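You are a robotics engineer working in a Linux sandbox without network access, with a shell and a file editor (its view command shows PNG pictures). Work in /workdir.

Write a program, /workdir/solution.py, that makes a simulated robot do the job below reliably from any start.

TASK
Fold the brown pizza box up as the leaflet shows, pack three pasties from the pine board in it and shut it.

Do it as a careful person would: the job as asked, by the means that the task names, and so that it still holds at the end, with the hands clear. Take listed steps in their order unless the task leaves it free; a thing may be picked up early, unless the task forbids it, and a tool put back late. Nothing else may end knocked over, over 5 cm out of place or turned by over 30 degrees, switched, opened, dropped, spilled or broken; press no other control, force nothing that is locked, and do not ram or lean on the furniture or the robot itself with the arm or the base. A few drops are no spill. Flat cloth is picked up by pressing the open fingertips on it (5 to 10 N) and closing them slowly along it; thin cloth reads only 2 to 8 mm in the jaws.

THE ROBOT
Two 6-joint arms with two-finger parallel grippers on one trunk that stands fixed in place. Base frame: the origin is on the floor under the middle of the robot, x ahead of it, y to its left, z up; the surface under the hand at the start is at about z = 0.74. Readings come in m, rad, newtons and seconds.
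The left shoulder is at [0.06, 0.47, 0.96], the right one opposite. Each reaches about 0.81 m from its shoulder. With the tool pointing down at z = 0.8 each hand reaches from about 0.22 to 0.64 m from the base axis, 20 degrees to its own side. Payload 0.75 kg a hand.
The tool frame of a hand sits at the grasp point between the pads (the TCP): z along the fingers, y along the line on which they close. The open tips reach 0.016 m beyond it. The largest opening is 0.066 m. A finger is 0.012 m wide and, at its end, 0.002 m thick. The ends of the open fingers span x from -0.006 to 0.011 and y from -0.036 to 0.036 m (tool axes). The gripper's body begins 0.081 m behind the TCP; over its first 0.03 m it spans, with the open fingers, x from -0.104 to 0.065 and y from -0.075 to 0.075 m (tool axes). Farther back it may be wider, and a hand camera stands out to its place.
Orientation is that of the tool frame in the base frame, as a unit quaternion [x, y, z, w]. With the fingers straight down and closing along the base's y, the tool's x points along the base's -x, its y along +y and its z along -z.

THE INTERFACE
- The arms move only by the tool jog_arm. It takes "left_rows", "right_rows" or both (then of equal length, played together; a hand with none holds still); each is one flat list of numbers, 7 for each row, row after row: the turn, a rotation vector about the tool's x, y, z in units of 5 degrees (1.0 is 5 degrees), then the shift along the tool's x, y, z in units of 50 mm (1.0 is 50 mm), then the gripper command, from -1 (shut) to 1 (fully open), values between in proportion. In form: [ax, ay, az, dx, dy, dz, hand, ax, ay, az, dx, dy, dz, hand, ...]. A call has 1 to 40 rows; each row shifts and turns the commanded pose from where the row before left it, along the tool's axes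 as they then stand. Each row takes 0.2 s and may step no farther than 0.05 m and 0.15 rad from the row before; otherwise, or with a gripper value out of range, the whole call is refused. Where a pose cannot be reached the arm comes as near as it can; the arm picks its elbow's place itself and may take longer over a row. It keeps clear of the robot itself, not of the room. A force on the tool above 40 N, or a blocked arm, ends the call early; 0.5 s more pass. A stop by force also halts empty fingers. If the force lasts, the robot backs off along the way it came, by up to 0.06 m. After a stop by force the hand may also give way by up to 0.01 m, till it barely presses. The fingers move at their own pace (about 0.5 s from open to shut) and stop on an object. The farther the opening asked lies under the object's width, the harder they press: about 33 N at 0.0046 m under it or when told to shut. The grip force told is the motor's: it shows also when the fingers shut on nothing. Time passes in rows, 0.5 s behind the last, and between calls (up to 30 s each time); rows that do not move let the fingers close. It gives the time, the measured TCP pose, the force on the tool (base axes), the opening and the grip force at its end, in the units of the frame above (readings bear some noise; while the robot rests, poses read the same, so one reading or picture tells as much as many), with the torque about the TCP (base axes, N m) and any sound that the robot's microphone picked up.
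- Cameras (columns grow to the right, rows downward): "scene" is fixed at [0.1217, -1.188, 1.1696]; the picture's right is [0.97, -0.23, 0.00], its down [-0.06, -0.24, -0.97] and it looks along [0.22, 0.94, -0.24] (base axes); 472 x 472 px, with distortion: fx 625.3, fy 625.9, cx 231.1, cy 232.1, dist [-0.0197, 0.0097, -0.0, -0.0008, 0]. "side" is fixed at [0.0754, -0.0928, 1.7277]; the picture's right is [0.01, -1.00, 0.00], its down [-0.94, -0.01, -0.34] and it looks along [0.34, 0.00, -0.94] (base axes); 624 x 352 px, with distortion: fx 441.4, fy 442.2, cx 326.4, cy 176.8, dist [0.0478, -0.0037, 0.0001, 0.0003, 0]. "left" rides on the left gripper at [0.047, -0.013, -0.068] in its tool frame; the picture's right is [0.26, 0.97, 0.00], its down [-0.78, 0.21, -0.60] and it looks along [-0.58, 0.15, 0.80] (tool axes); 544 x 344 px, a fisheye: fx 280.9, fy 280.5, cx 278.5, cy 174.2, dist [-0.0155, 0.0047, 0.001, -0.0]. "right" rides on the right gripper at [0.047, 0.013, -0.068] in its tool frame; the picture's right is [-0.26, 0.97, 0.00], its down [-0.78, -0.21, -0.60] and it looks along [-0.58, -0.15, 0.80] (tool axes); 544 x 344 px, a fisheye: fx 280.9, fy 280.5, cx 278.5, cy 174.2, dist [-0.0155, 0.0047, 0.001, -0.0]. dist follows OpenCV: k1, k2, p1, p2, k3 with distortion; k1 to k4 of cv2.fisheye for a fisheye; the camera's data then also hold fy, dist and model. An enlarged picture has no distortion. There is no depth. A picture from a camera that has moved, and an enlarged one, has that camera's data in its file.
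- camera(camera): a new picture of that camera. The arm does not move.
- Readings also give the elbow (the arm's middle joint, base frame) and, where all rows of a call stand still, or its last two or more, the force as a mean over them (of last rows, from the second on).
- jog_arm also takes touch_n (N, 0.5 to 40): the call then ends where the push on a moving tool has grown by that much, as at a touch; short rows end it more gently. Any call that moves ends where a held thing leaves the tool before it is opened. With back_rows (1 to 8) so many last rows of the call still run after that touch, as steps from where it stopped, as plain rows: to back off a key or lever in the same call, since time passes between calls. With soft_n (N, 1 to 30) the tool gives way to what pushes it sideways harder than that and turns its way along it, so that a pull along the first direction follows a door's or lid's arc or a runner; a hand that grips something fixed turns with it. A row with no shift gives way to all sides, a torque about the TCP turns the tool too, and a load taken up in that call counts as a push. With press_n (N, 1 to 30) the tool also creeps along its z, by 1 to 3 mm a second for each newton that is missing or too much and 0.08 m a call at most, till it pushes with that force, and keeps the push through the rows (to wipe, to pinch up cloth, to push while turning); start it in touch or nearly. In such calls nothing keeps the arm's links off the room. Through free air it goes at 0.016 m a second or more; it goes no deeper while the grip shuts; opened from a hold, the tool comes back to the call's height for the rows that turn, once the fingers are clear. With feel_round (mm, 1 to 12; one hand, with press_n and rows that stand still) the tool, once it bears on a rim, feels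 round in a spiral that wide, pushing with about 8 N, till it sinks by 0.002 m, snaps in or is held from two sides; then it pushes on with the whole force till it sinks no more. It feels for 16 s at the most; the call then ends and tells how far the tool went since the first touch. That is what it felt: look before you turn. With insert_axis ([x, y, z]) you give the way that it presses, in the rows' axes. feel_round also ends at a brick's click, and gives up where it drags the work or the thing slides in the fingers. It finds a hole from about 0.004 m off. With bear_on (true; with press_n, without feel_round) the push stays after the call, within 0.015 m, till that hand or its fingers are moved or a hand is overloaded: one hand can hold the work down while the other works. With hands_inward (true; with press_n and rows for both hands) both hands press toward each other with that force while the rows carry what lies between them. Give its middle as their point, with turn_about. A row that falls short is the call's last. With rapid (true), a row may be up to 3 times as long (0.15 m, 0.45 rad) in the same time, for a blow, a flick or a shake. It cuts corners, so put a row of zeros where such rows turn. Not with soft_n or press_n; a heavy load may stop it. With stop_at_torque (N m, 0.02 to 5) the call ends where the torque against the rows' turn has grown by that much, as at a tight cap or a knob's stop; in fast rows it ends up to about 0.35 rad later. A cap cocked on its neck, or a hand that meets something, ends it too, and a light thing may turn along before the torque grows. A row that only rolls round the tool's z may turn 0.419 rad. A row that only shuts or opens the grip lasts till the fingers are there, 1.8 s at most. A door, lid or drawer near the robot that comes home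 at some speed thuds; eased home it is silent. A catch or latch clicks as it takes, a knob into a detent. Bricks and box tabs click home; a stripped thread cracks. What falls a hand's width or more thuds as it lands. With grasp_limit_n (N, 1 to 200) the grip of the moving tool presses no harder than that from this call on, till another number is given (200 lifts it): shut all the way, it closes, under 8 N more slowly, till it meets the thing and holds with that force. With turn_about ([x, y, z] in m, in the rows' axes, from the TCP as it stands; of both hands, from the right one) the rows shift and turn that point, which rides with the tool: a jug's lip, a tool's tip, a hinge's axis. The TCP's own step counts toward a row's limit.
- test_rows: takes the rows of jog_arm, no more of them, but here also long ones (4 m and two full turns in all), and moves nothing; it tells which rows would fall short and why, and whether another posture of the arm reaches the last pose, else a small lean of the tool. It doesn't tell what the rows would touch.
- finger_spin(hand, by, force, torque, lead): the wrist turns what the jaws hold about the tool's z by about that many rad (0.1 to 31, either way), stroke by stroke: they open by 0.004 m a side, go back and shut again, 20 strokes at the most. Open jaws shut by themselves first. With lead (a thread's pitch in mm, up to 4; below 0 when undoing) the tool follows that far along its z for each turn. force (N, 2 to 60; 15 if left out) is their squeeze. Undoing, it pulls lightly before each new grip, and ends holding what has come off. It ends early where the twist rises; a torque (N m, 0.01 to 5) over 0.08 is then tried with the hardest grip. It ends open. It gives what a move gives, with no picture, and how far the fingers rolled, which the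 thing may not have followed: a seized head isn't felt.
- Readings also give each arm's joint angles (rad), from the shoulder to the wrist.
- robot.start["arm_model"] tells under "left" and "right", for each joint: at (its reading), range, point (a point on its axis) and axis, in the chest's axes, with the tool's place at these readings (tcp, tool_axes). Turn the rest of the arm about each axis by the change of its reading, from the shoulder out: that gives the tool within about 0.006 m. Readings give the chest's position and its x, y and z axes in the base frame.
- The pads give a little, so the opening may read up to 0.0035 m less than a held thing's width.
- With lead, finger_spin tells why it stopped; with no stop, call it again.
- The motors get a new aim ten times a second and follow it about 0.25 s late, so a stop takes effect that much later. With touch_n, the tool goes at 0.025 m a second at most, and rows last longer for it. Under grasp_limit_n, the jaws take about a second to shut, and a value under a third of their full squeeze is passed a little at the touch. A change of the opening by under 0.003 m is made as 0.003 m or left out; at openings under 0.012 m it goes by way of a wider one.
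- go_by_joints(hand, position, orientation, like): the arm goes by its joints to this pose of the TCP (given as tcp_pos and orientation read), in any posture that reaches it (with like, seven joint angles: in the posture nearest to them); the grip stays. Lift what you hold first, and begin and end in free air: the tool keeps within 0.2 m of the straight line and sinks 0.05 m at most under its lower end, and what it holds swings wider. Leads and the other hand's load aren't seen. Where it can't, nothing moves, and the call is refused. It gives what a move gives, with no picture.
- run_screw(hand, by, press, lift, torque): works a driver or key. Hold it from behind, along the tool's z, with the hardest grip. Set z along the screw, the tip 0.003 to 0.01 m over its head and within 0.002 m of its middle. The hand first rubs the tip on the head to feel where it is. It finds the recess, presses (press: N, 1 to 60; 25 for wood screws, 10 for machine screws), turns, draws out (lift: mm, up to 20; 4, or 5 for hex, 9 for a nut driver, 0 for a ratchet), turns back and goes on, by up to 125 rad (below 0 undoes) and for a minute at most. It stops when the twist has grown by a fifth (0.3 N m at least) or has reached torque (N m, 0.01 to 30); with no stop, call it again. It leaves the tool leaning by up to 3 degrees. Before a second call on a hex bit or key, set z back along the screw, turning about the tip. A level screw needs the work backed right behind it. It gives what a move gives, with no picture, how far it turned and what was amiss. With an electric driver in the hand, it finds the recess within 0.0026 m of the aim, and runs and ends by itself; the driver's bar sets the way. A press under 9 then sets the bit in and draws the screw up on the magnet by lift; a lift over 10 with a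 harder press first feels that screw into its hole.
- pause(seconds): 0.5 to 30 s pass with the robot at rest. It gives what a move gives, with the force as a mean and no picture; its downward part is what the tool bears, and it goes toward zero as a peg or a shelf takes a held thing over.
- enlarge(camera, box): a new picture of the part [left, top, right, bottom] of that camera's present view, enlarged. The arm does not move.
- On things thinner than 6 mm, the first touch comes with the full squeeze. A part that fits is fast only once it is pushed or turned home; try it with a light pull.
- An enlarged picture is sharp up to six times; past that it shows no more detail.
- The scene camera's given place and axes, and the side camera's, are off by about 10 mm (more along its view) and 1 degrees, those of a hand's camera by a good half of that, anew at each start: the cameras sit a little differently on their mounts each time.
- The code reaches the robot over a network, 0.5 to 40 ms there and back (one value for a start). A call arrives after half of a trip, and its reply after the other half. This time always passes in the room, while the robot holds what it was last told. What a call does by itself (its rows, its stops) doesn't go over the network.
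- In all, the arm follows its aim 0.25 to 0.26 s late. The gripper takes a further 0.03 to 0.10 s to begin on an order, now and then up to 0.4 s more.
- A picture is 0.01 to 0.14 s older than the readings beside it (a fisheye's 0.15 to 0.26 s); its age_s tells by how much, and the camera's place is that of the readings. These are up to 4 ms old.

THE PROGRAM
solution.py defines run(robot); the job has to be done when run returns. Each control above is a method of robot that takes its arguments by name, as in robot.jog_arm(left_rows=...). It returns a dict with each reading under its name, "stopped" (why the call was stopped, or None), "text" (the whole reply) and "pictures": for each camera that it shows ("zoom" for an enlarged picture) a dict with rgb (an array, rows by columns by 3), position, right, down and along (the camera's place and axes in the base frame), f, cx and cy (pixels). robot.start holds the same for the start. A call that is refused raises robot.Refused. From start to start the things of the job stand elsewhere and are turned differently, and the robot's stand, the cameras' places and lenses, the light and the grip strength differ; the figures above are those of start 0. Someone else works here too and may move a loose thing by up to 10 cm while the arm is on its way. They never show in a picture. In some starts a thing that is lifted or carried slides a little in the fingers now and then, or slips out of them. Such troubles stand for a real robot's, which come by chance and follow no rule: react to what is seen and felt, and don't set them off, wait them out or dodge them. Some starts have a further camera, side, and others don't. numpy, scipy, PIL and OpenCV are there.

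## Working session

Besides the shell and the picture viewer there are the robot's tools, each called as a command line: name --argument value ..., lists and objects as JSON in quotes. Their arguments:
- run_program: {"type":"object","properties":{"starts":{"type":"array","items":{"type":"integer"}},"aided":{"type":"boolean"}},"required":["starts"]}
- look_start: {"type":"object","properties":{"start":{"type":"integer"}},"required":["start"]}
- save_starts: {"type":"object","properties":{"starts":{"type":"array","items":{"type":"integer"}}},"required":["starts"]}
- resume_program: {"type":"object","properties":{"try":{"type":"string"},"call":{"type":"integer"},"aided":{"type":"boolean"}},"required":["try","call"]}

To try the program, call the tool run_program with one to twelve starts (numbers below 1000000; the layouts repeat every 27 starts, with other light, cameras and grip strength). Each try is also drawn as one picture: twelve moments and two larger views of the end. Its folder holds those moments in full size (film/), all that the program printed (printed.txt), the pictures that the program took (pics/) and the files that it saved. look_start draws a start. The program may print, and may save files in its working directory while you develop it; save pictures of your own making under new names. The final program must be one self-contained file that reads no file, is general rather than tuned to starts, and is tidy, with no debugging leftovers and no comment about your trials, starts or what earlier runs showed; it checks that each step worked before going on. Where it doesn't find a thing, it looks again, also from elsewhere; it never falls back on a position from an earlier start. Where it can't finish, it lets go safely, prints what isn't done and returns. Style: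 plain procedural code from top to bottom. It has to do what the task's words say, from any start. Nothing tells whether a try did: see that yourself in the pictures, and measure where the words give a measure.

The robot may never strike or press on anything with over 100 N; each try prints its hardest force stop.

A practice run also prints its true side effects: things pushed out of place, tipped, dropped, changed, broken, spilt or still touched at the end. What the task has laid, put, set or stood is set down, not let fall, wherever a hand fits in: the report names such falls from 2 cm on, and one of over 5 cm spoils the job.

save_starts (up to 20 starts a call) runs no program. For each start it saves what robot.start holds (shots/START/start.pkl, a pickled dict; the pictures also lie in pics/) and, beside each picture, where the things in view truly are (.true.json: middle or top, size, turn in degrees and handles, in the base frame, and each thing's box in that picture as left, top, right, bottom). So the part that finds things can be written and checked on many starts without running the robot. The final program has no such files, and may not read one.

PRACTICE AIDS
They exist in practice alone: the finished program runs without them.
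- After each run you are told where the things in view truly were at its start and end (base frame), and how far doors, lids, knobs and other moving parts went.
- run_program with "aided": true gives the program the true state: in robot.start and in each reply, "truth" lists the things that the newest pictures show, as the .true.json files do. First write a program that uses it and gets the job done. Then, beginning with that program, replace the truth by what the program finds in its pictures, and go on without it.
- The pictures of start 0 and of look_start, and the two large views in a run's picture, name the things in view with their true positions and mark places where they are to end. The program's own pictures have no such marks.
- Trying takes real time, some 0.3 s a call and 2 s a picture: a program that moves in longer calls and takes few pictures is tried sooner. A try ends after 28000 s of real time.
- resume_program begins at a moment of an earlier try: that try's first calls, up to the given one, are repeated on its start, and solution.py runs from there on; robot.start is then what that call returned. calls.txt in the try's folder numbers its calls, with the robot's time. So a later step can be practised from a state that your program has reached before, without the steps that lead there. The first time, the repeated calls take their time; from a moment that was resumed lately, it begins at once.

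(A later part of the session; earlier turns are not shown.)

```bash
cd /workdir && sed -n 1000,1480p solution.py
```

```text
    locked, sprung = dict(front=90, rim=90, inner=90), dict(front=52, rim=52, inner=60)
    unrolled = [dict(front=50, rim=50, inner=30), dict(front=48, rim=2, inner=2), dict(front=0, rim=0, inner=0)]
    for _ in range(4):
        shift_box(400, 20)
        attempt(close_front)
        inspect(locked, sprung, *unrolled, spread=4)
        if known('front') > 80:
            attempt(press_rim)
            inspect(locked, sprung, spread=1)
            if known('front') > 80 and NOW['clicks'] > 0:
                return
    raise Trouble('the front wall does not lock')


# ---------------------------------------------------------------- the lid, its wings and its flap

def raise_lid():
    """Tips the box by its near wall, slips a finger under the flap and leads the lid up till the back wall stands."""
    def hook(v, z, lean=35):
        return at(np.array([0, v, z]), lengthwise('left', 0, lean), OPEN, 1)

    def behind(angle):
        return hook(96.5 + 222 * cosd(angle), 222 * sind(angle), np.clip(90 - angle, 0, 35))

    move(right=[on_wall('right', -1, z, 44) for z in (90, 65)], left=[hook(388, z) for z in (110, 60)], wait=1, trim=True)
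    hold_wall('right', -1, 0)
    move(right=[on_wall('right', -1, 36, pitch=8)], left=[hook(388, 5)], speed=8, spin=2, wait=1)
    move(left=[hook(350, 5)], speed=8)
    move(right=[on_wall('right', -1), on_wall('right', -1, force=(0, 0, -14), rows=2)], speed=4, spin=2)
    move(left=[behind(angle) for angle in (10, 30, 50, 70, 85, 97)], speed=15, wait=40)
    move(left=[behind(angle) for angle in (85, 70, 55, 45)] + [hook(330, 235)], speed=15)
    release_wall('right', -1)


def wing_name(s):
    return wall_name(s) + ' wing'


def on_panel(name, angles, point, width, finger=0, r=np.eye(3), force=(0, 0, 0), rows=1):
    """A waypoint for the left hand, pointing down the lid, at a panel's point as it stands at these crease angles."""
    x = EST['x'].copy()
    for crease, angle in angles.items():
        x[SLOT[crease]] = angle
    return at(np.array(point, float), r @ lengthwise('left', 0, 90), width, finger, force, rows, panel_frames(x)[name])


def on_bottom(z, force=0, sideways=0, rows=1):
    """A waypoint for the right hand that presses the box onto the table."""
    return at(np.array([0, 40, z]), lengthwise('right', 0, 25), 0, 0, (sideways, 0, -force), rows)


def roll_wing(s):
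    """Pinches a wing at its upper end and rolls the hand about the crease."""
    name, start = wing_name(s), known(wing_name(s))

    def pinch(angle, width, back_off=0, rows=1):
        point = [s * (113 + back_off * sind(15)), 288 + back_off * cosd(15), 1.5]
        angles = {name: angle, 'back': known('back') + (angle - start) / 10}
        return on_panel(name, angles, point, width, r=rz(-s * 15), rows=rows)

    move(left=[pinch(start, OPEN, 110), pinch(start, OPEN, 60)], right=[on_bottom(110), on_bottom(20)], wait=1, trim=True)
    move(left=[pinch(start, OPEN)], right=[on_bottom(2), on_bottom(2, 15, rows=2)], speed=12)
    move(left=[pinch(start, 0, rows=3)], wait=2)
    check_grip('left', f'the {name}')
    move(left=[pinch(angle, 0) for angle in np.linspace(start, 130, 8)], speed=8, wait=8)
    check_grip('left', f'the {name}')
    move(left=[pinch(angle, 0) for angle in (110, 95, 80)] + [pinch(80, 30, rows=3), pinch(80, 30, 110)], speed=15)
    move(right=[on_bottom(2), on_bottom(110)])


def squeeze_wing(s):
    """Slides the jaws over the lid's edge from the side, which lays the wing over, and squeezes it onto the lid."""
    def fork(u, width, behind, v=290, push=0, rows=1):
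        return {'left': on_panel('lid', {}, [s * u, v, -behind], width, 1, force=(-s * push, 0, 0), rows=rows),
                'right': on_bottom(2, 22, s * push)}

    move(left=[fork(128, 44, 14, v)['left'] for v in (400, 350)], right=[on_bottom(110), on_bottom(20)], wait=1, trim=True)
    move(left=[fork(128, 44, 14)['left']], right=[on_bottom(2), on_bottom(2, 22, rows=2)], speed=12)
    move(**together(fork(108, 44, 14, push=1), fork(95, 44, 13, push=4), fork(82, 42, 11, push=4), fork(70, 32, 5, push=3),
                    fork(64, 20, 0, push=2), fork(64, 0, 0, rows=3)), speed=4, wait=10)
    check_grip('left', f'the {wing_name(s)}', 2)
    move(**together(fork(64, 40, 5, rows=3), fork(95, OPEN, 9), fork(110, OPEN, 9, 400)), speed=15)
    move(right=[on_bottom(2), on_bottom(110)])


def bend_flap():
    """Pinches the flap and turns the hand about its crease."""
    start = known('flap')

    def pinch(angle, width, back_off=0, rows=1):
        return on_panel('flap', {'flap': angle}, [0, 346 + back_off, 1.5], width, rows=rows)

    move(left=[pinch(start, OPEN, 80), pinch(start, OPEN, 40)], right=[on_bottom(110), on_bottom(20)], wait=1, trim=True)
    move(left=[pinch(start, OPEN)], right=[on_bottom(2), on_bottom(2, 15, rows=2)], speed=12)
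    move(left=[pinch(start, 0, rows=3)], wait=2)
    check_grip('left', 'the flap')
    move(left=[pinch(angle, 0) for angle in np.linspace(start, 118, 7)], speed=8, wait=12)
    check_grip('left', 'the flap')
    move(left=[pinch(angle, 0) for angle in (100, 80, 65)] + [pinch(65, 30, rows=3), pinch(65, 30, 70)], speed=15)
    move(right=[on_bottom(2), on_bottom(110)])


def fold_back():
    for _ in range(3):
        shift_box(400, 20)
        attempt(raise_lid)
        expect('back', 36, 10)
        inspect({'back': 36}, {'back': 0})
        if known('back') > 18:
            return
    raise Trouble('the lid does not stay raised')


def fold_on_lid(name, angle, step, *args):
    """Repeats a step, which checks its own grip, till it has run through and left a crease at about this angle."""
    for _ in range(3):
        shift_box(400, 20)
        done, before = attempt(step, *args), known(name)
        expect('back', known('back'), 5)
        expect('lid', known('lid'), 1)
        inspect(*[{name: a} for a in ([angle] if done else [before, (before + angle) / 2])], spread=6 if done else 15)
        if done:
            return
    raise Trouble(f'the {name} does not fold')


def fold_wings_and_flap():
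    for step, angle in ((roll_wing, 74), (squeeze_wing, 94)):
        for s in (-1, 1):
            fold_on_lid(wing_name(s), angle, step, s)
    fold_on_lid('flap', 63, bend_flap)


# ---------------------------------------------------------------- the pasties

BOARD = 12.0
PASTY = np.array([47.0, 23.0])                            # half its length and half its width
LAYOUT = ((0, 54, 0), (-33, -26, 90), (33, -26, 90))      # u, v and the yaw of a pasty's long axis


def outline_of(points):
    """Place, yaw and size of a patch of points."""
    axes = np.linalg.eigh(np.cov(points.T))[1][:, ::-1]
    low, high = (points @ axes).min(0), (points @ axes).max(0)
    yaw = (np.degrees(np.arctan2(axes[1, 0], axes[0, 0])) + 40) % 180 - 40
    return dict(place=axes @ (low + high) / 2, yaw=yaw, size=high - low, points=points)


def spread_about(points, place, yaw):
    """How far points lie from a pasty's middle, its edge being 1."""
    return np.linalg.norm((points - place) @ rz(yaw)[:2, :2] / PASTY, axis=1)


def under_fingers(points, place, yaw, width):
    """How many points lie where the fingers come down on either side of a pasty."""
    along, aside = np.abs((points - place) @ rz(yaw)[:2, :2]).T
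    return ((along < 12) & (aside > width / 2 - 3) & (aside < width / 2 + 9)).sum()


def points_of(pasties):
    return np.vstack([np.zeros((0, 2))] + [pasty['points'] for pasty in pasties])


def split(points, count):
    """Shares a patch of points out among this many pasties that touch each other."""
    fits = []
    for yaw in range(0, 180, 15 if count > 1 else 180):
        owners = np.argsort(np.argsort(points @ rz(yaw)[:2, 0])) * count // len(points)
        for _ in range(8):
            parts = [outline_of(points[owners == i]) for i in range(count) if (owners == i).sum() > 20]
            spreads = np.array([spread_about(points, part['points'].mean(0), part['yaw']) for part in parts])
            owners = spreads.argmin(0)
        fits.append(((spreads.min(0) ** 4).sum(), parts))
    return min(fits, key=lambda fit: fit[0])[1]


def pasties_in(picture):
    """The pasties that a picture shows; what reaches over the table's near edge is the floor."""
    cell, corner = 1.5, np.array([195, -560])
    grid = np.mgrid[0:320, 0:520].transpose(1, 2, 0) * cell + corner
    pixels = project(picture, viewpoint(picture, EST['x'])[0], np.dstack([grid, np.full(grid.shape[:2], TABLE + 18)]))
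    mask = ndimage.binary_opening(ndimage.binary_fill_holes(sample(picture['pasty'], pixels) > 0.5), iterations=2)
    labels, count = ndimage.label(mask)
    found = []
    for points in [grid[labels == label] for label in range(1, count + 1)]:
        share = len(points) * cell ** 2 / (np.pi * PASTY.prod())
        if 0.2 < share < 3.5 and points[:, 0].min() > corner[0] + 3:
            found += split(points, max(1, int(share + 0.6)))
    return found


def to_box(points):
    axes, origin = box_frame()
    return (points - origin[:2]) @ axes[:2, :2]


def from_box(u, v, yaw):
    axes, origin = box_frame()
    return origin[:2] + axes[:2, :2] @ (u, v), yaw + known('yaw')


def in_tray(pasty):
    return np.abs(to_box(pasty['place'])).max() < 96


def view_pasties(waypoint, packed):
    """The pasties in the tray, or those outside it, as the right hand sees them from a waypoint."""
    move(right=[waypoint], wait=2, trim=True)
    return [pasty for pasty in pasties_in(snapshot('right')) if in_tray(pasty) == packed]


def on_pasty(place, yaw, z, width, rows=1):
    """A waypoint for the right hand with its jaws across a pasty."""
    return at(np.array([*place, z]), rz(yaw - 90) @ across('right', 0, 5), width, rows=rows, frame=ROOM)


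def find_pasty():
    """Finds the next pasty, first one that lies by the box, and looks at it closely till it is seen to lie still."""
    for x, y in ((400, -340), (330, -300), (470, -300), (400, -420)):
        seen = view_pasties(at(np.array([x, y, 220]), across('right', 0, -10), OPEN, frame=ROOM), False)
        pasty = min(seen, key=lambda p: (p['place'][1] < -250, p['place'][0]), default=None)
        for _ in range(3):
            if pasty is None:
                break
            before = pasty['place']
            seen = view_pasties(on_pasty(before - 40 * rz(pasty['yaw'])[:2, 0], pasty['yaw'], 85, OPEN), False)
            pasty = min(seen, key=lambda p: np.linalg.norm(p['place'] - before), default=None)
            if pasty and np.linalg.norm(pasty['place'] - before) < 15 and pasty['size'][1] < 58:
                return pasty
    raise Trouble('no further pasty was found')


def free_spot(packed):
    """The spot for the next pasty: as in the layout, or as near to that as those in the tray and the reach allow."""
    taken = to_box(points_of(packed))
    options = [(0.1 * i, *spot) for i, spot in enumerate(LAYOUT)]
    options += [(3, u, v, 90) for u in range(-35, 36, 10) for v in range(-30, 41, 10)]
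    options += [(3, u, v, 0) for u in range(-30, 31, 10) for v in range(-36, 55, 10) if v < 35 or abs(u) < 15]
    options = [(cost + (spread_about(taken, (u, v), yaw) < 1.1).sum() / 10 + under_fingers(taken, (u, v), yaw, 46) / 3,
                u, v, yaw) for cost, u, v, yaw in options]
    for _, u, v, yaw in sorted(options):
        beyond = on_pasty(*from_box(u, v + 8, yaw), 0, 0)
        if joints_for('right', beyond['p'], beyond['R'], AIM['right']['q'])[1]:
            return u, v, yaw
    raise Trouble('the tray is out of reach')


def astray(pasty, packed):
    """Whether a pasty lies across the layout's spots, with room for the fingers to take it again."""
    place, yaw = pasty['place'], pasty['yaw']
    fingers = to_box(place + np.outer((-55, 55), rz(yaw)[:2, 1]))
    return min(spread_about(to_box(pasty['points']), spot[:2], spot[2]).max() for spot in LAYOUT) > 1.55 \
        and (fingers > -90).all() and (fingers < (90, 115)).all() and not under_fingers(points_of(packed), place, yaw, OPEN)


def feel_down(place, yaw, top, width):
    """Lowers the right hand in small steps from this height till it just touches; gives the height reached."""
    move(right=[on_pasty(place, yaw, top, width)], speed=10, wait=2, carrying=True)
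    free = NOW['reading']['right_force'][2]
    for z in np.arange(top - 1.5, -8, -1.5):
        move(right=[on_pasty(place, yaw, z, width)], wait=2, carrying=True)
        if NOW['reading']['right_force'][2] > np.clip(free, 2.5, 6) + 2.5:
            return z
    raise Trouble('the fingers feel nothing under them')


def take_pasty(pasty):
    """Makes sure from just above a pasty that it still lies there and takes it with a light grip."""
    place, yaw = pasty['place'], pasty['yaw']
    move(right=[on_pasty(place, yaw, 70, OPEN)])
    seen = view_pasties(on_pasty(place, yaw, 48, OPEN), in_tray(pasty))
    if all(np.linalg.norm(p['place'] - place) > 14 for p in seen) or under_fingers(points_of(seen), place, yaw, OPEN) > 10:
        raise Trouble('the pasty is not between the fingers')
    z = feel_down(place, yaw, BOARD + 30, OPEN)
    if z > BOARD + 9:
        raise Trouble('a finger has come down on something')
    move(right=[on_pasty(place, yaw, z, 0)], wait=8, grasp_limit_n=4)
    if not 30 < opening('right') < 56:
        raise Trouble('the pasty is not in the jaws')


def carry_pasty(pasty, spot):
    """Carries a pasty just over the front wall, unless it is in the tray already, and sets it down at its spot."""
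    take_pasty(pasty)
    width, goal = opening('right'), from_box(*spot)
    height, way = (35, []) if in_tray(pasty) else (72, [from_box(spot[0], v, 90) for v in (-145, -40)])
    move(right=[on_pasty(pasty['place'], pasty['yaw'], height, 0)], speed=12, carrying=True)
    move(right=[on_pasty(*place, height, 0) for place in way + [goal]], speed=25, wait=2, trim=True, carrying=True)
    if opening('right') < 25:
        raise Trouble('the pasty slipped out')
    z = feel_down(*goal, CARD + 8, 0)
    move(right=[on_pasty(*goal, z + 1, width + 8, 4)], wait=1)
    move(right=[on_pasty(*goal, 70, width + 8)], speed=12, grasp_limit_n=200)


def draw_in(points):
    """Takes a pasty that lies or leans with one end against the front wall and draws it clear of the flap's way."""
    u, start = points[:, 0].mean(), max(points[:, 1].max() - 25, -58)

    def jaws(v, z, width, rows=1):
        return at(np.array([u, v, z]), across('right', -u / 5, 0), width, rows=rows)

    move(right=[jaws(start, 95, 62)], wait=1, trim=True)
    move(right=[jaws(start, 14, 62)], speed=10, wait=1)
    move(right=[jaws(start, 14, 0)], wait=8, grasp_limit_n=4)
    width = min(opening('right') + 12, OPEN)
    move(right=[jaws(-10, 14, 0), jaws(-10, 14, width, 4)], speed=6, wait=2)
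    move(right=[jaws(-10, 70, width)], speed=12, grasp_limit_n=200)


def fetch_pasty(packed):
    """Packs one more pasty, or first slides the box to where it leaves the fingers room to take it."""
    pasty = find_pasty()
    y = np.clip(pasty['place'][1] + 175, -55, 25)
    if misplaced(380, y, 20, 8):
        shift_box(380, y)
    else:
        attempt(carry_pasty, pasty, free_spot(packed))


def pack():
    shift_box(380, -55)
    draws = corrections = 0
    for _ in range(18):
        packed = view_pasties(at(np.array([0, -75, 170]), across('right', 0, 0), OPEN), True)
        outlines = [to_box(pasty['points']) for pasty in packed]
        at_wall = [points for points in outlines if points[:, 1].min() < -78 and np.ptp(points[:, 0]) < 66]
        stray = next((pasty for pasty in packed if astray(pasty, packed)), None)
        if at_wall and draws < 3:
            draws += 1
            attempt(draw_in, at_wall[0])
        elif len(packed) >= 3:
            return
        elif stray and corrections < 3:
            corrections += 1
            attempt(carry_pasty, stray, free_spot([pasty for pasty in packed if pasty is not stray]))
        else:
            fetch_pasty(packed)
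        inspect()
    raise Trouble('the three pasties are not all in the box')


# ---------------------------------------------------------------- shutting the box

def behind_lid(angle, s, gap, lean, width, push=0, forward=0):
    """A waypoint for the left hand: its front finger on the lid, s from the hinge, the other one behind the box."""
    point = np.array([0, 96.5, 1.5]) + rx(min(angle, 89)) @ [0, 48.3, 0] + rx(angle) @ [0, s, -1.5 - gap]
    return at(point, lengthwise('left', 0, lean), width, -1, rx(angle) @ [0, 0, push] - [0, forward, 0])


def holding_lid():
    return behind_lid(155, 56, 0, 34, OPEN, 0.5)


def before_box(v, z, lean=45, force=(0, 0), rows=1):
    """A waypoint for the right hand's shut fingers at the front of the box."""
    return at(np.array([0, v, z]), lengthwise('right', 0, lean), 0, 0, (0, *force), rows)


def lead_lid():
    """Leads the lid round till its wings are inside the side walls; the right hand keeps the box from sliding."""
    start = known('back') + known('lid')
    path = [(50, 160, 8, 62, 4), (70, 150, 2, 55, 20), (85, 100, 0, 45, 50, 0.5), (100, 55, 0, 50, OPEN, 1),
            (115, 50, 0, 55, OPEN, 1), (128, 48, 0, 57, OPEN, 1), (140, 50, 0, 49, OPEN, 1), (155, 56, 0, 34, OPEN, 0.5)]
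    path = [step for step in path if step[0] > start]
    move(left=[behind_lid(start, 260, 20, 50, 4), behind_lid(start, 215, 30, 62, 4)],
         right=[before_box(-140, 110), before_box(-115, 25)], wait=1, trim=True)
    move(left=[behind_lid(start, 160, 30, 65, 4)], right=[before_box(-100, 25)], speed=15)
    move(left=[behind_lid(*step) for step in path], speed=10, spin=4,
         right=[before_box(-100, 25, force=(np.interp(step[0], (70, 100, 155), (0, 1.5, 0.5)), 0)) for step in path])


def push_back_wall():
    """Pushes the back wall upright, which takes a lid that is already creased into the tray, and goes on to the lid."""
    def behind(angle, width, lean, gap=0, push=0):
        point = np.array([0, 96.5, 1.5]) + rx(angle) @ [0, 41, -1.5 - gap]
        return at(point, lengthwise('left', 0, lean), width, 1, (0, -push, 0))

    start = known('back')
    move(left=[at(np.array([0, 240, z]), lengthwise('left', 0, 58), 18, 1) for z in (200, 50)],
         right=[before_box(-140, 110), before_box(-115, 25)], wait=1, trim=True)
    move(left=[behind(start - 5, 18, 58, 18)], right=[before_box(-100, 25)], speed=15)
    move(left=[behind(start, 18, 58, 8, 1), behind(87, 18, 58, push=2)], right=[before_box(-100, 25, force=(2, 0))], speed=4)
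    move(left=[behind(87, OPEN, 58, push=2), behind(87, OPEN, 46, push=1), holding_lid()],
         right=[before_box(-100, 25, force=(1, 0))], speed=10, spin=3)


def astride(angle, flap, reach=22, push=0):
    """A waypoint for the right hand: one fingertip on the lid, shut to this angle, the other one on the flap."""
    x = EST['x'].copy()
    x[[SLOT['back'], SLOT['lid'], SLOT['flap']]] = 87, angle - 87, flap
    frames, (axes, origin) = panel_frames(x), box_frame()
    upper, lower = [axes.T @ (r @ [0, v, 0] + t - origin)
                    for (r, t), v in ((frames['lid'], 306), (frames['flap'], 328 + reach))]
    _, dv, dz = upper - lower
    return at(upper, lengthwise('right', 0, np.degrees(np.arctan2(dz, dv))), np.hypot(dv, dz), 1, (0, push, 0))


def tuck_flap():
    """Bends the flap under the lid between the right hand's fingertips, takes both down and presses the lid shut."""
    seen = known('back') + known('lid')
    start = np.clip(seen + 5, 158, 162)
    hover = astride(min(seen, start) - 6, 50)
    move(right=[dict(hover, p=hover['p'] + [0, -15, 35]), hover], wait=1, trim=True)
    steps = ((start, 40), (start, 70, 22, 1), (start, 95, 22, 3), (start, 120, 22, 4), (166, 120, 22, 4), (170, 116, 21, 4),
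             (174, 100, 12, 2), (177, 45, 10), (180.5, 0, 8))
    path = [astride(*step) for step in steps]
    move(right=path, speed=4, spin=4, wait=2)
    move(right=[dict(path[-1], p=path[-1]['p'] + shift) for shift in ([0, 0, 15], [0, -30, 80])], speed=15)


def look_at_lid(*outcomes):
    """Looks down on the lid's front edge; tells whether the lid is down."""
    move(right=[at(np.array([-20, -130, 170]), across('right', 0, 10), OPEN)], wait=2, trim=True)
    loosen(4, 1)
    likely = [dict(back=89, lid=lid, flap=flap) for lid, flap in ((90, 88), (75, 60), (62, 60))]
    if not judge([snapshot('right')], likely + list(outcomes), 5):
        inspect(*likely, *outcomes, spread=5)
    return known('back') + known('lid') > 171


def close_lid():
    """Shuts the lid; the left hand stays over it till it is seen to stay down, so the wings cannot come out again."""
    if known('lid') < 20:
        lead_lid()
    else:
        push_back_wall()
    move(right=[before_box(-150, 40), before_box(-170, 150, 20)])
    for _ in range(4):
        if look_at_lid():
            break
        if known('back') + known('lid') < 137:
            raise Trouble('the wings have not gone into the tray')
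        move(left=[holding_lid()], speed=6)
        attempt(tuck_flap, hands=['right'])
    move(left=[behind_lid(155, 56, 5, 34, OPEN), behind_lid(178, 10, 110, 20, OPEN)])


def shut():
    for _ in range(4):
        shift_box(380, -55)
        attempt(close_lid)
        expect('lid', 90)
        move(left=[lookout('left')])
        if look_at_lid(*[dict(back=back, lid=lid, flap=60) for back, lid in ((70, 55), (50, 50), (48, 25), (32, 2))]):
            return
    raise Trouble('the lid does not stay shut')


# ---------------------------------------------------------------- the job

def fold_sides():
    for s in (-1, 1):
        raise_wall(s)


def fold_ears():
    for s in (1, -1):
        for end in (-1, 1):
            fold_ear(s, end)


def run(robot):
    begin(robot)
    steps = [('find the blank', survey), ('fold the side walls', fold_sides), ('fold the ears', fold_ears),
             ('fold and lock the front wall', fold_front), ('raise the back wall and the lid', fold_back),
             ('fold the wings and the flap', fold_wings_and_flap), ('pack the pasties', pack), ('shut the box', shut)]
    for i, (_, step) in enumerate(steps):
        try:
            step()
        except (Trouble, robot.Refused) as trouble:
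            withdraw()
            print(f'Stopped, because {trouble}. Not done:', '; '.join(name for name, _ in steps[i:]))
            return
    print('The box is folded, packed and shut.')
```

run_program --starts '[216,218,220,222,224,226,228,230,232,234,236,239]'

```text
start 216: the program ran to its end; ended at 719 s after 382 calls; force stops 0; side effects: none; picture: runs/078_start216/film.png
truly, at the start (base frame, m): brown pizza box middle [0.374, -0.015, 0.741], turned -1.0 degrees; pasty middle [0.516, -0.297, 0.764], turned -88.0 degrees; brown pizza box inside top [0.374, -0.014, 0.743], turned -1.0 degrees; pasty middle [0.436, -0.296, 0.764], turned -96.0 degrees; pasty middle [0.356, -0.295, 0.764], turned -85.0 degrees; brown pizza box left side middle [0.259, -0.013, 0.741], turned to 0.0 degrees (shut 90.0, open 0.0); brown pizza box left back ear middle [0.262, 0.108, 0.741], turned to 0.0 degrees (shut 90.0, open 0.0); brown pizza box left front ear middle [0.256, -0.135, 0.741], turned to -0.0 degrees (shut 90.0, open 0.0); brown pizza box back wall middle [0.377, 0.105, 0.741], turned to -0.0 degrees (shut 90.0, open 0.0); brown pizza box front wall middle [0.372, -0.136, 0.741], turned to -0.0 degrees (shut 90.0, open 0.0); brown pizza box wall top middle [0.371, -0.163, 0.741], turned to -0.0 degrees (shut 90.0, open 0.0); brown pizza box right side middle [0.49, -0.018, 0.741], turned to 0.0 degrees (shut 90.0, open 0.0); brown pizza box inner wall middle [0.37, -0.19, 0.741], turned to 0.0 degrees (shut 90.0, open 0.0); brown pizza box right back ear middle [0.493, 0.102, 0.741], turned to 0.0 degrees (shut 90.0, open 0.0); brown pizza box left lid wing middle [0.274, 0.227, 0.741], turned to 0.0 degrees (shut 90.0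, open 0.0); pine board middle [0.436, -0.296, 0.746], turned -91.0 degrees
truly, at the end (base frame, m): brown pizza box middle [0.376, -0.055, 0.741], turned -1.0 degrees; pasty middle [0.374, 0.004, 0.755], turned 178.0 degrees; brown pizza box inside top [0.376, -0.053, 0.743], turned -1.0 degrees; pasty middle [0.339, -0.078, 0.755], turned -91.0 degrees; pasty middle [0.407, -0.08, 0.755], turned -92.0 degrees; brown pizza box wall top middle [0.374, -0.148, 0.79], turned to 88.6 degrees (shut 90.0, open 0.0); brown pizza box front wall middle [0.373, -0.151, 0.766], turned to 89.4 degrees (shut 90.0, open 0.0); brown pizza box inner wall middle [0.374, -0.144, 0.766], turned to 90.6 degrees (shut 90.0, open 0.0); brown pizza box lid flap middle [0.374, -0.14, 0.765], turned to 86.7 degrees (shut 90.0, open 0.0); brown pizza box left front ear middle [0.311, -0.146, 0.766], turned to 89.6 degrees (shut 90.0, open 0.0); brown pizza box right front ear middle [0.436, -0.15, 0.766], turned to 89.6 degrees (shut 90.0, open 0.0); brown pizza box lid middle [0.376, -0.048, 0.787], turned to 93.2 degrees (shut 90.0, open 0.0); brown pizza box left lid wing middle [0.29, -0.049, 0.768], turned to 93.9 degrees (shut 90.0, open 0.0); brown pizza box left side middle [0.284, -0.052, 0.766], turned to 89.4 degrees (shut 90.0, open 0.0); pine board middle [0.434, -0.296, 0.746], turned -91.0 degrees; brown pizza box right lid wing middle [0.462, -0.053, 0.768], turned to 94.4 degrees (shut 90.0, open 0.0)
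truly, parts that move: brown pizza box left side turns from 90 (shut) to 0 (open) degrees: 0 at the start, 0 to 145 on the way, 89.4 at the end; brown pizza box left back ear turns from 90 (shut) to 0 (open) degrees: 0 at the start, -24.5 to 168 on the way, 89.5 at the end; brown pizza box left front ear turns from 90 (shut) to 0 (open) degrees: -0 at the start, -24.5 to 161.2 on the way, 89.6 at the end; brown pizza box back wall turns from 90 (shut) to 0 (open) degrees: -0 at the start, -0.3 to 90.5 on the way, 88.3 at the end; brown pizza box front wall turns from 90 (shut) to 0 (open) degrees: -0 at the start, -0 to 90.6 on the way, 89.4 at the end; brown pizza box wall top turns from 90 (shut) to 0 (open) degrees: -0 at the start, -0 to 92.4 on the way, 88.6 at the end; brown pizza box right side turns from 90 (shut) to 0 (open) degrees: 0 at the start, 0 to 139.7 on the way, 89.4 at the end; brown pizza box inner wall turns from 90 (shut) to 0 (open) degrees: 0 at the start, 0 to 110.5 on the way, 90.6 at the end
The box is folded, packed and shut.

start 218: the program ran to its end; ended at 733 s after 396 calls; force stops 0; side effects: none; picture: runs/078_start218/film.png
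truly, at the start (base frame, m): brown pizza box middle [0.353, 0.025, 0.741], turned -19.0 degrees; pasty middle [0.472, -0.351, 0.764], turned -101.0 degrees; brown pizza box inside top [0.354, 0.027, 0.743], turned -19.0 degrees; pasty middle [0.317, -0.312, 0.764], turned -98.0 degrees; pasty middle [0.395, -0.332, 0.764], turned -109.0 degrees; pine board middle [0.395, -0.332, 0.746], turned -104.0 degrees; brown pizza box left side middle [0.244, 0.064, 0.741], turned to 0.0 degrees (shut 90.0, open 0.0); brown pizza box front wall middle [0.313, -0.089, 0.741], turned to -0.0 degrees (shut 90.0, open 0.0); brown pizza box left front ear middle [0.203, -0.052, 0.741], turned to -0.0 degrees (shut 90.0, open 0.0); brown pizza box wall top middle [0.304, -0.114, 0.741], turned to -0.0 degrees (shut 90.0, open 0.0); brown pizza box inner wall middle [0.295, -0.14, 0.741], turned to 0.0 degrees (shut 90.0, open 0.0); brown pizza box left back ear middle [0.284, 0.177, 0.741], turned to 0.0 degrees (shut 90.0, open 0.0); brown pizza box back wall middle [0.393, 0.139, 0.741], turned to -0.0 degrees (shut 90.0, open 0.0); brown pizza box right side middle [0.462, -0.013, 0.741], turned to 0.0 degrees (shut 90.0, open 0.0); brown pizza box right front ear middle [0.421, -0.129, 0.741], turned to -0.0 degrees (shut 90.0, open 0.0); brown pizza box right back ear middle [0.502, 0.1, 0.741], turned to 0.0 degrees (shut 90.0, open 0.0)
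truly, at the end (base frame, m): brown pizza box middle [0.378, -0.057, 0.741], turned -1.0 degrees; pasty middle [0.377, -0.001, 0.755], turned 179.0 degrees; brown pizza box inside top [0.378, -0.056, 0.743], turned -1.0 degrees; pasty middle [0.342, -0.084, 0.755], turned -91.0 degrees; pasty middle [0.408, -0.082, 0.755], turned -93.0 degrees; brown pizza box wall top middle [0.376, -0.151, 0.79], turned to 89.4 degrees (shut 90.0, open 0.0); brown pizza box lid flap middle [0.376, -0.143, 0.77], turned to 87.2 degrees (shut 90.0, open 0.0); brown pizza box front wall middle [0.376, -0.154, 0.766], turned to 89.4 degrees (shut 90.0, open 0.0); brown pizza box inner wall middle [0.376, -0.147, 0.766], turned to 89.7 degrees (shut 90.0, open 0.0); brown pizza box left front ear middle [0.314, -0.15, 0.766], turned to 89.6 degrees (shut 90.0, open 0.0); brown pizza box right front ear middle [0.439, -0.152, 0.766], turned to 89.6 degrees (shut 90.0, open 0.0); brown pizza box lid middle [0.378, -0.05, 0.79], turned to 92.4 degrees (shut 90.0, open 0.0); brown pizza box left lid wing middle [0.292, -0.052, 0.771], turned to 95.0 degrees (shut 90.0, open 0.0); brown pizza box left side middle [0.286, -0.056, 0.766], turned to 89.4 degrees (shut 90.0, open 0.0); brown pizza box right lid wing middle [0.463, -0.055, 0.771], turned to 95.7 degrees (shut 90.0, open 0.0); pine board middle [0.393, -0.331, 0.746], turned -104.0 degrees
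truly, parts that move: brown pizza box left side turns from 90 (shut) to 0 (open) degrees: 0 at the start, 0 to 144.1 on the way, 89.4 at the end; brown pizza box front wall turns from 90 (shut) to 0 (open) degrees: -0 at the start, -0 to 90.5 on the way, 89.4 at the end; brown pizza box left front ear turns from 90 (shut) to 0 (open) degrees: -0 at the start, -20.8 to 156.6 on the way, 89.6 at the end; brown pizza box wall top turns from 90 (shut) to 0 (open) degrees: -0 at the start, -0.2 to 97.3 on the way, 89.4 at the end; brown pizza box inner wall turns from 90 (shut) to 0 (open) degrees: 0 at the start, 0 to 112.3 on the way, 89.7 at the end; brown pizza box left back ear turns from 90 (shut) to 0 (open) degrees: 0 at the start, -22 to 166.5 on the way, 89.4 at the end; brown pizza box back wall turns from 90 (shut) to 0 (open) degrees: -0 at the start, -0.2 to 90.5 on the way, 87.4 at the end; brown pizza box right side turns from 90 (shut) to 0 (open) degrees: 0 at the start, 0 to 141 on the way, 89.2 at the end
The box is folded, packed and shut.

start 220: the program ran to its end; ended at 695 s after 376 calls; force stops 0; side effects: none; picture: runs/078_start220/film.png
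truly, at the start (base frame, m): brown pizza box middle [0.423, 0.022, 0.741], turned 19.0 degrees; pasty middle [0.529, -0.318, 0.764], turned -93.0 degrees; brown pizza box inside top [0.422, 0.024, 0.743], turned 19.0 degrees; pasty middle [0.45, -0.309, 0.764], turned -101.0 degrees; pasty middle [0.37, -0.301, 0.764], turned -90.0 degrees; brown pizza box back wall middle [0.383, 0.136, 0.741], turned to -0.0 degrees (shut 90.0, open 0.0); brown pizza box left back ear middle [0.274, 0.098, 0.741], turned to 0.0 degrees (shut 90.0, open 0.0); brown pizza box left side middle [0.314, -0.016, 0.741], turned to 0.0 degrees (shut 90.0, open 0.0); pine board middle [0.45, -0.309, 0.746], turned -96.0 degrees; brown pizza box lid middle [0.345, 0.245, 0.741], turned to -0.0 degrees (shut 90.0, open 0.0); brown pizza box right back ear middle [0.492, 0.174, 0.741], turned to 0.0 degrees (shut 90.0, open 0.0); brown pizza box left lid wing middle [0.244, 0.213, 0.741], turned to 0.0 degrees (shut 90.0, open 0.0); brown pizza box right side middle [0.532, 0.06, 0.741], turned to 0.0 degrees (shut 90.0, open 0.0); brown pizza box front wall middle [0.463, -0.092, 0.741], turned to -0.0 degrees (shut 90.0, open 0.0); brown pizza box left front ear middle [0.354, -0.131, 0.741], turned to -0.0 degrees (shut 90.0, open 0.0); brown pizza box wall top middle [0.472, -0.118, 0.741], turned to -0.0 degrees (shut 90.0, open 0.0)
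truly, at the end (base frame, m): brown pizza box middle [0.378, -0.054, 0.741], turned -3.0 degrees; pasty middle [0.378, 0.001, 0.755], turned 177.0 degrees; brown pizza box inside top [0.378, -0.053, 0.743], turned -3.0 degrees; pasty middle [0.34, -0.079, 0.755], turned -93.0 degrees; pasty middle [0.406, -0.082, 0.755], turned -92.0 degrees; brown pizza box wall top middle [0.373, -0.148, 0.79], turned to 89.3 degrees (shut 90.0, open 0.0); brown pizza box front wall middle [0.373, -0.151, 0.766], turned to 89.4 degrees (shut 90.0, open 0.0); brown pizza box lid flap middle [0.374, -0.139, 0.768], turned to 86.6 degrees (shut 90.0, open 0.0); brown pizza box inner wall middle [0.374, -0.144, 0.766], turned to 89.9 degrees (shut 90.0, open 0.0); brown pizza box left front ear middle [0.311, -0.145, 0.766], turned to 89.6 degrees (shut 90.0, open 0.0); brown pizza box right front ear middle [0.436, -0.151, 0.766], turned to 89.6 degrees (shut 90.0, open 0.0); brown pizza box lid middle [0.378, -0.047, 0.789], turned to 93.0 degrees (shut 90.0, open 0.0); brown pizza box left lid wing middle [0.293, -0.046, 0.77], turned to 95.4 degrees (shut 90.0, open 0.0); brown pizza box left side middle [0.286, -0.05, 0.766], turned to 89.3 degrees (shut 90.0, open 0.0); brown pizza box right lid wing middle [0.463, -0.054, 0.77], turned to 95.7 degrees (shut 90.0, open 0.0); brown pizza box right side middle [0.47, -0.059, 0.766], turned to 89.3 degrees (shut 90.0, open 0.0)
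truly, parts that move: brown pizza box back wall turns from 90 (shut) to 0 (open) degrees: -0 at the start, -0.5 to 90.5 on the way, 87.4 at the end; brown pizza box left back ear turns from 90 (shut) to 0 (open) degrees: 0 at the start, -30.5 to 163.6 on the way, 89.4 at the end; brown pizza box left side turns from 90 (shut) to 0 (open) degrees: 0 at the start, 0 to 147.3 on the way, 89.3 at the end; brown pizza box lid turns from 90 (shut) to 0 (open) degrees: -0 at the start, -1.9 to 93.1 on the way, 93 at the end; brown pizza box right back ear turns from 90 (shut) to 0 (open) degrees: 0 at the start, -10.4 to 170 on the way, 89.4 at the end; brown pizza box left lid wing turns from 90 (shut) to 0 (open) degrees: 0 at the start, 0 to 172 on the way, 95.4 at the end; brown pizza box right side turns from 90 (shut) to 0 (open) degrees: 0 at the start, 0 to 139.5 on the way, 89.3 at the end; brown pizza box front wall turns from 90 (shut) to 0 (open) degrees: -0 at the start, -0 to 90.5 on the way, 89.4 at the end
The box is folded, packed and shut.

start 222: the program ran to its end; ended at 743 s after 401 calls; force stops 0; side effects: none; picture: runs/078_start222/film.png
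truly, at the start (base frame, m): brown pizza box middle [0.399, 0.026, 0.741], turned -18.0 degrees; pasty middle [0.357, -0.295, 0.764], turned -86.0 degrees; brown pizza box inside top [0.399, 0.028, 0.743], turned -18.0 degrees; pasty middle [0.516, -0.301, 0.764], turned -89.0 degrees; pasty middle [0.436, -0.298, 0.764], turned -97.0 degrees; brown pizza box left side middle [0.289, 0.063, 0.741], turned to 0.0 degrees (shut 90.0, open 0.0); brown pizza box front wall middle [0.361, -0.088, 0.741], turned to -0.0 degrees (shut 90.0, open 0.0); brown pizza box left front ear middle [0.251, -0.054, 0.741], turned to -0.0 degrees (shut 90.0, open 0.0); brown pizza box wall top middle [0.352, -0.114, 0.741], turned to -0.0 degrees (shut 90.0, open 0.0); pine board middle [0.436, -0.298, 0.746], turned -92.0 degrees; brown pizza box back wall middle [0.437, 0.141, 0.741], turned to -0.0 degrees (shut 90.0, open 0.0); brown pizza box inner wall middle [0.344, -0.14, 0.741], turned to 0.0 degrees (shut 90.0, open 0.0); brown pizza box left back ear middle [0.327, 0.177, 0.741], turned to 0.0 degrees (shut 90.0, open 0.0); brown pizza box right side middle [0.509, -0.01, 0.741], turned to 0.0 degrees (shut 90.0, open 0.0); brown pizza box right front ear middle [0.47, -0.126, 0.741], turned to -0.0 degrees (shut 90.0, open 0.0); brown pizza box right back ear middle [0.546, 0.104, 0.741], turned to 0.0 degrees (shut 90.0, open 0.0)
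truly, at the end (base frame, m): brown pizza box middle [0.372, -0.056, 0.741], turned -1.0 degrees; pasty middle [0.371, 0.002, 0.755], turned 179.0 degrees; brown pizza box inside top [0.372, -0.054, 0.743], turned -1.0 degrees; pasty middle [0.337, -0.08, 0.755], turned -90.0 degrees; pasty middle [0.407, -0.082, 0.755], turned -90.0 degrees; brown pizza box wall top middle [0.371, -0.149, 0.79], turned to 89.6 degrees (shut 90.0, open 0.0); brown pizza box front wall middle [0.371, -0.153, 0.766], turned to 89.4 degrees (shut 90.0, open 0.0); brown pizza box lid flap middle [0.371, -0.141, 0.768], turned to 86.6 degrees (shut 90.0, open 0.0); brown pizza box inner wall middle [0.371, -0.145, 0.766], turned to 89.5 degrees (shut 90.0, open 0.0); brown pizza box left front ear middle [0.308, -0.148, 0.766], turned to 89.6 degrees (shut 90.0, open 0.0); brown pizza box right front ear middle [0.433, -0.15, 0.766], turned to 89.6 degrees (shut 90.0, open 0.0); brown pizza box lid middle [0.372, -0.049, 0.789], turned to 93.0 degrees (shut 90.0, open 0.0); brown pizza box left lid wing middle [0.287, -0.05, 0.77], turned to 95.2 degrees (shut 90.0, open 0.0); brown pizza box left side middle [0.28, -0.054, 0.766], turned to 89.3 degrees (shut 90.0, open 0.0); pine board middle [0.435, -0.298, 0.746], turned -92.0 degrees; brown pizza box right lid wing middle [0.457, -0.053, 0.77], turned to 95.7 degrees (shut 90.0, open 0.0)
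truly, parts that move: brown pizza box left side turns from 90 (shut) to 0 (open) degrees: 0 at the start, 0 to 144.8 on the way, 89.3 at the end; brown pizza box front wall turns from 90 (shut) to 0 (open) degrees: -0 at the start, -0 to 90.5 on the way, 89.4 at the end; brown pizza box left front ear turns from 90 (shut) to 0 (open) degrees: -0 at the start, -24.1 to 154.7 on the way, 89.6 at the end; brown pizza box wall top turns from 90 (shut) to 0 (open) degrees: -0 at the start, -0.3 to 96.7 on the way, 89.6 at the end; brown pizza box back wall turns from 90 (shut) to 0 (open) degrees: -0 at the start, -0.2 to 90.5 on the way, 87.4 at the end; brown pizza box inner wall turns from 90 (shut) to 0 (open) degrees: 0 at the start, -0.2 to 110.4 on the way, 89.5 at the end; brown pizza box left back ear turns from 90 (shut) to 0 (open) degrees: 0 at the start, -24.2 to 160.3 on the way, 89.4 at the end; brown pizza box right side turns from 90 (shut) to 0 (open) degrees: 0 at the start, 0 to 141 on the way, 89.3 at the end
carry_pasty: stopped in row 8 (right hand): the held thing left the tool; the commanded pose is now the measured one
The box is folded, packed and shut.

start 224: the program ran to its end; ended at 693 s after 381 calls; force stops 0; side effects: none; picture: runs/078_start224/film.png
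truly, at the start (base frame, m): brown pizza box middle [0.404, 0.031, 0.741], turned 1.0 degrees; pasty middle [0.43, -0.31, 0.764], turned -107.0 degrees; brown pizza box inside top [0.404, 0.033, 0.743], turned 1.0 degrees; pasty middle [0.508, -0.326, 0.764], turned -99.0 degrees; pasty middle [0.352, -0.294, 0.764], turned -96.0 degrees; pine board middle [0.43, -0.31, 0.746], turned -102.0 degrees; brown pizza box left side middle [0.289, 0.029, 0.741], turned to 0.0 degrees (shut 90.0, open 0.0); brown pizza box inner wall middle [0.407, -0.144, 0.741], turned to 0.0 degrees (shut 90.0, open 0.0); brown pizza box front wall middle [0.406, -0.09, 0.741], turned to -0.0 degrees (shut 90.0, open 0.0); brown pizza box left front ear middle [0.291, -0.093, 0.741], turned to -0.0 degrees (shut 90.0, open 0.0); brown pizza box back wall middle [0.402, 0.152, 0.741], turned to -0.0 degrees (shut 90.0, open 0.0); brown pizza box left back ear middle [0.287, 0.149, 0.741], turned to 0.0 degrees (shut 90.0, open 0.0); brown pizza box wall top middle [0.407, -0.117, 0.741], turned to -0.0 degrees (shut 90.0, open 0.0); brown pizza box right side middle [0.52, 0.033, 0.741], turned to 0.0 degrees (shut 90.0, open 0.0); brown pizza box right front ear middle [0.522, -0.089, 0.741], turned to -0.0 degrees (shut 90.0, open 0.0); brown pizza box right back ear middle [0.518, 0.153, 0.741], turned to 0.0 degrees (shut 90.0, open 0.0)
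truly, at the end (base frame, m): brown pizza box middle [0.37, -0.055, 0.741], turned -2.0 degrees; pasty middle [0.371, 0.002, 0.755], turned 180.0 degrees; brown pizza box inside top [0.37, -0.053, 0.743], turned -2.0 degrees; pasty middle [0.335, -0.076, 0.755], turned -90.0 degrees; pasty middle [0.4, -0.08, 0.755], turned -91.0 degrees; brown pizza box wall top middle [0.367, -0.148, 0.79], turned to 88.1 degrees (shut 90.0, open 0.0); brown pizza box lid flap middle [0.367, -0.14, 0.77], turned to 87.0 degrees (shut 90.0, open 0.0); brown pizza box front wall middle [0.367, -0.151, 0.766], turned to 89.4 degrees (shut 90.0, open 0.0); brown pizza box inner wall middle [0.367, -0.144, 0.766], turned to 91.0 degrees (shut 90.0, open 0.0); brown pizza box left front ear middle [0.305, -0.146, 0.766], turned to 89.6 degrees (shut 90.0, open 0.0); brown pizza box right front ear middle [0.43, -0.15, 0.766], turned to 89.6 degrees (shut 90.0, open 0.0); brown pizza box lid middle [0.37, -0.048, 0.789], turned to 92.6 degrees (shut 90.0, open 0.0); brown pizza box left lid wing middle [0.285, -0.048, 0.771], turned to 95.5 degrees (shut 90.0, open 0.0); brown pizza box left side middle [0.278, -0.052, 0.766], turned to 89.2 degrees (shut 90.0, open 0.0); brown pizza box right lid wing middle [0.455, -0.053, 0.771], turned to 95.2 degrees (shut 90.0, open 0.0); pine board middle [0.429, -0.31, 0.746], turned -102.0 degrees
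truly, parts that move: brown pizza box left side turns from 90 (shut) to 0 (open) degrees: 0 at the start, 0 to 145 on the way, 89.2 at the end; brown pizza box inner wall turns from 90 (shut) to 0 (open) degrees: 0 at the start, 0 to 116.3 on the way, 91 at the end; brown pizza box front wall turns from 90 (shut) to 0 (open) degrees: -0 at the start, -0 to 90.5 on the way, 89.4 at the end; brown pizza box left front ear turns from 90 (shut) to 0 (open) degrees: -0 at the start, -24.2 to 155.7 on the way, 89.6 at the end; brown pizza box back wall turns from 90 (shut) to 0 (open) degrees: -0 at the start, -0.1 to 90.5 on the way, 87.4 at the end; brown pizza box left back ear turns from 90 (shut) to 0 (open) degrees: 0 at the start, -24.5 to 167.4 on the way, 89.5 at the end; brown pizza box wall top turns from 90 (shut) to 0 (open) degrees: -0 at the start, -0 to 92.9 on the way, 88.1 at the end; brown pizza box right side turns from 90 (shut) to 0 (open) degrees: 0 at the start, 0 to 139.8 on the way, 89.2 at the end
The box is folded, packed and shut.

start 226: the program ran to its end; ended at 718 s after 383 calls; force stops 0; side effects: none; picture: runs/078_start226/film.png
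truly, at the start (base frame, m): brown pizza box middle [0.374, -0.042, 0.741], turned -24.0 degrees; pasty middle [0.289, -0.34, 0.764], turned -81.0 degrees; brown pizza box inside top [0.375, -0.04, 0.743], turned -24.0 degrees; pasty middle [0.449, -0.333, 0.764], turned -84.0 degrees; pasty middle [0.369, -0.336, 0.764], turned -92.0 degrees; brown pizza box left side middle [0.268, 0.005, 0.741], turned to 0.0 degrees (shut 90.0, open 0.0); pine board middle [0.369, -0.336, 0.746], turned -87.0 degrees; brown pizza box left front ear middle [0.219, -0.107, 0.741], turned to -0.0 degrees (shut 90.0, open 0.0); brown pizza box front wall middle [0.325, -0.152, 0.741], turned to -0.0 degrees (shut 90.0, open 0.0); brown pizza box left back ear middle [0.317, 0.115, 0.741], turned to 0.0 degrees (shut 90.0, open 0.0); brown pizza box wall top middle [0.314, -0.177, 0.741], turned to -0.0 degrees (shut 90.0, open 0.0); brown pizza box inner wall middle [0.303, -0.202, 0.741], turned to 0.0 degrees (shut 90.0, open 0.0); brown pizza box back wall middle [0.423, 0.069, 0.741], turned to -0.0 degrees (shut 90.0, open 0.0); brown pizza box right side middle [0.48, -0.089, 0.741], turned to 0.0 degrees (shut 90.0, open 0.0); brown pizza box right front ear middle [0.43, -0.201, 0.741], turned to -0.0 degrees (shut 90.0, open 0.0); brown pizza box right back ear middle [0.528, 0.021, 0.741], turned to 0.0 degrees (shut 90.0, open 0.0)
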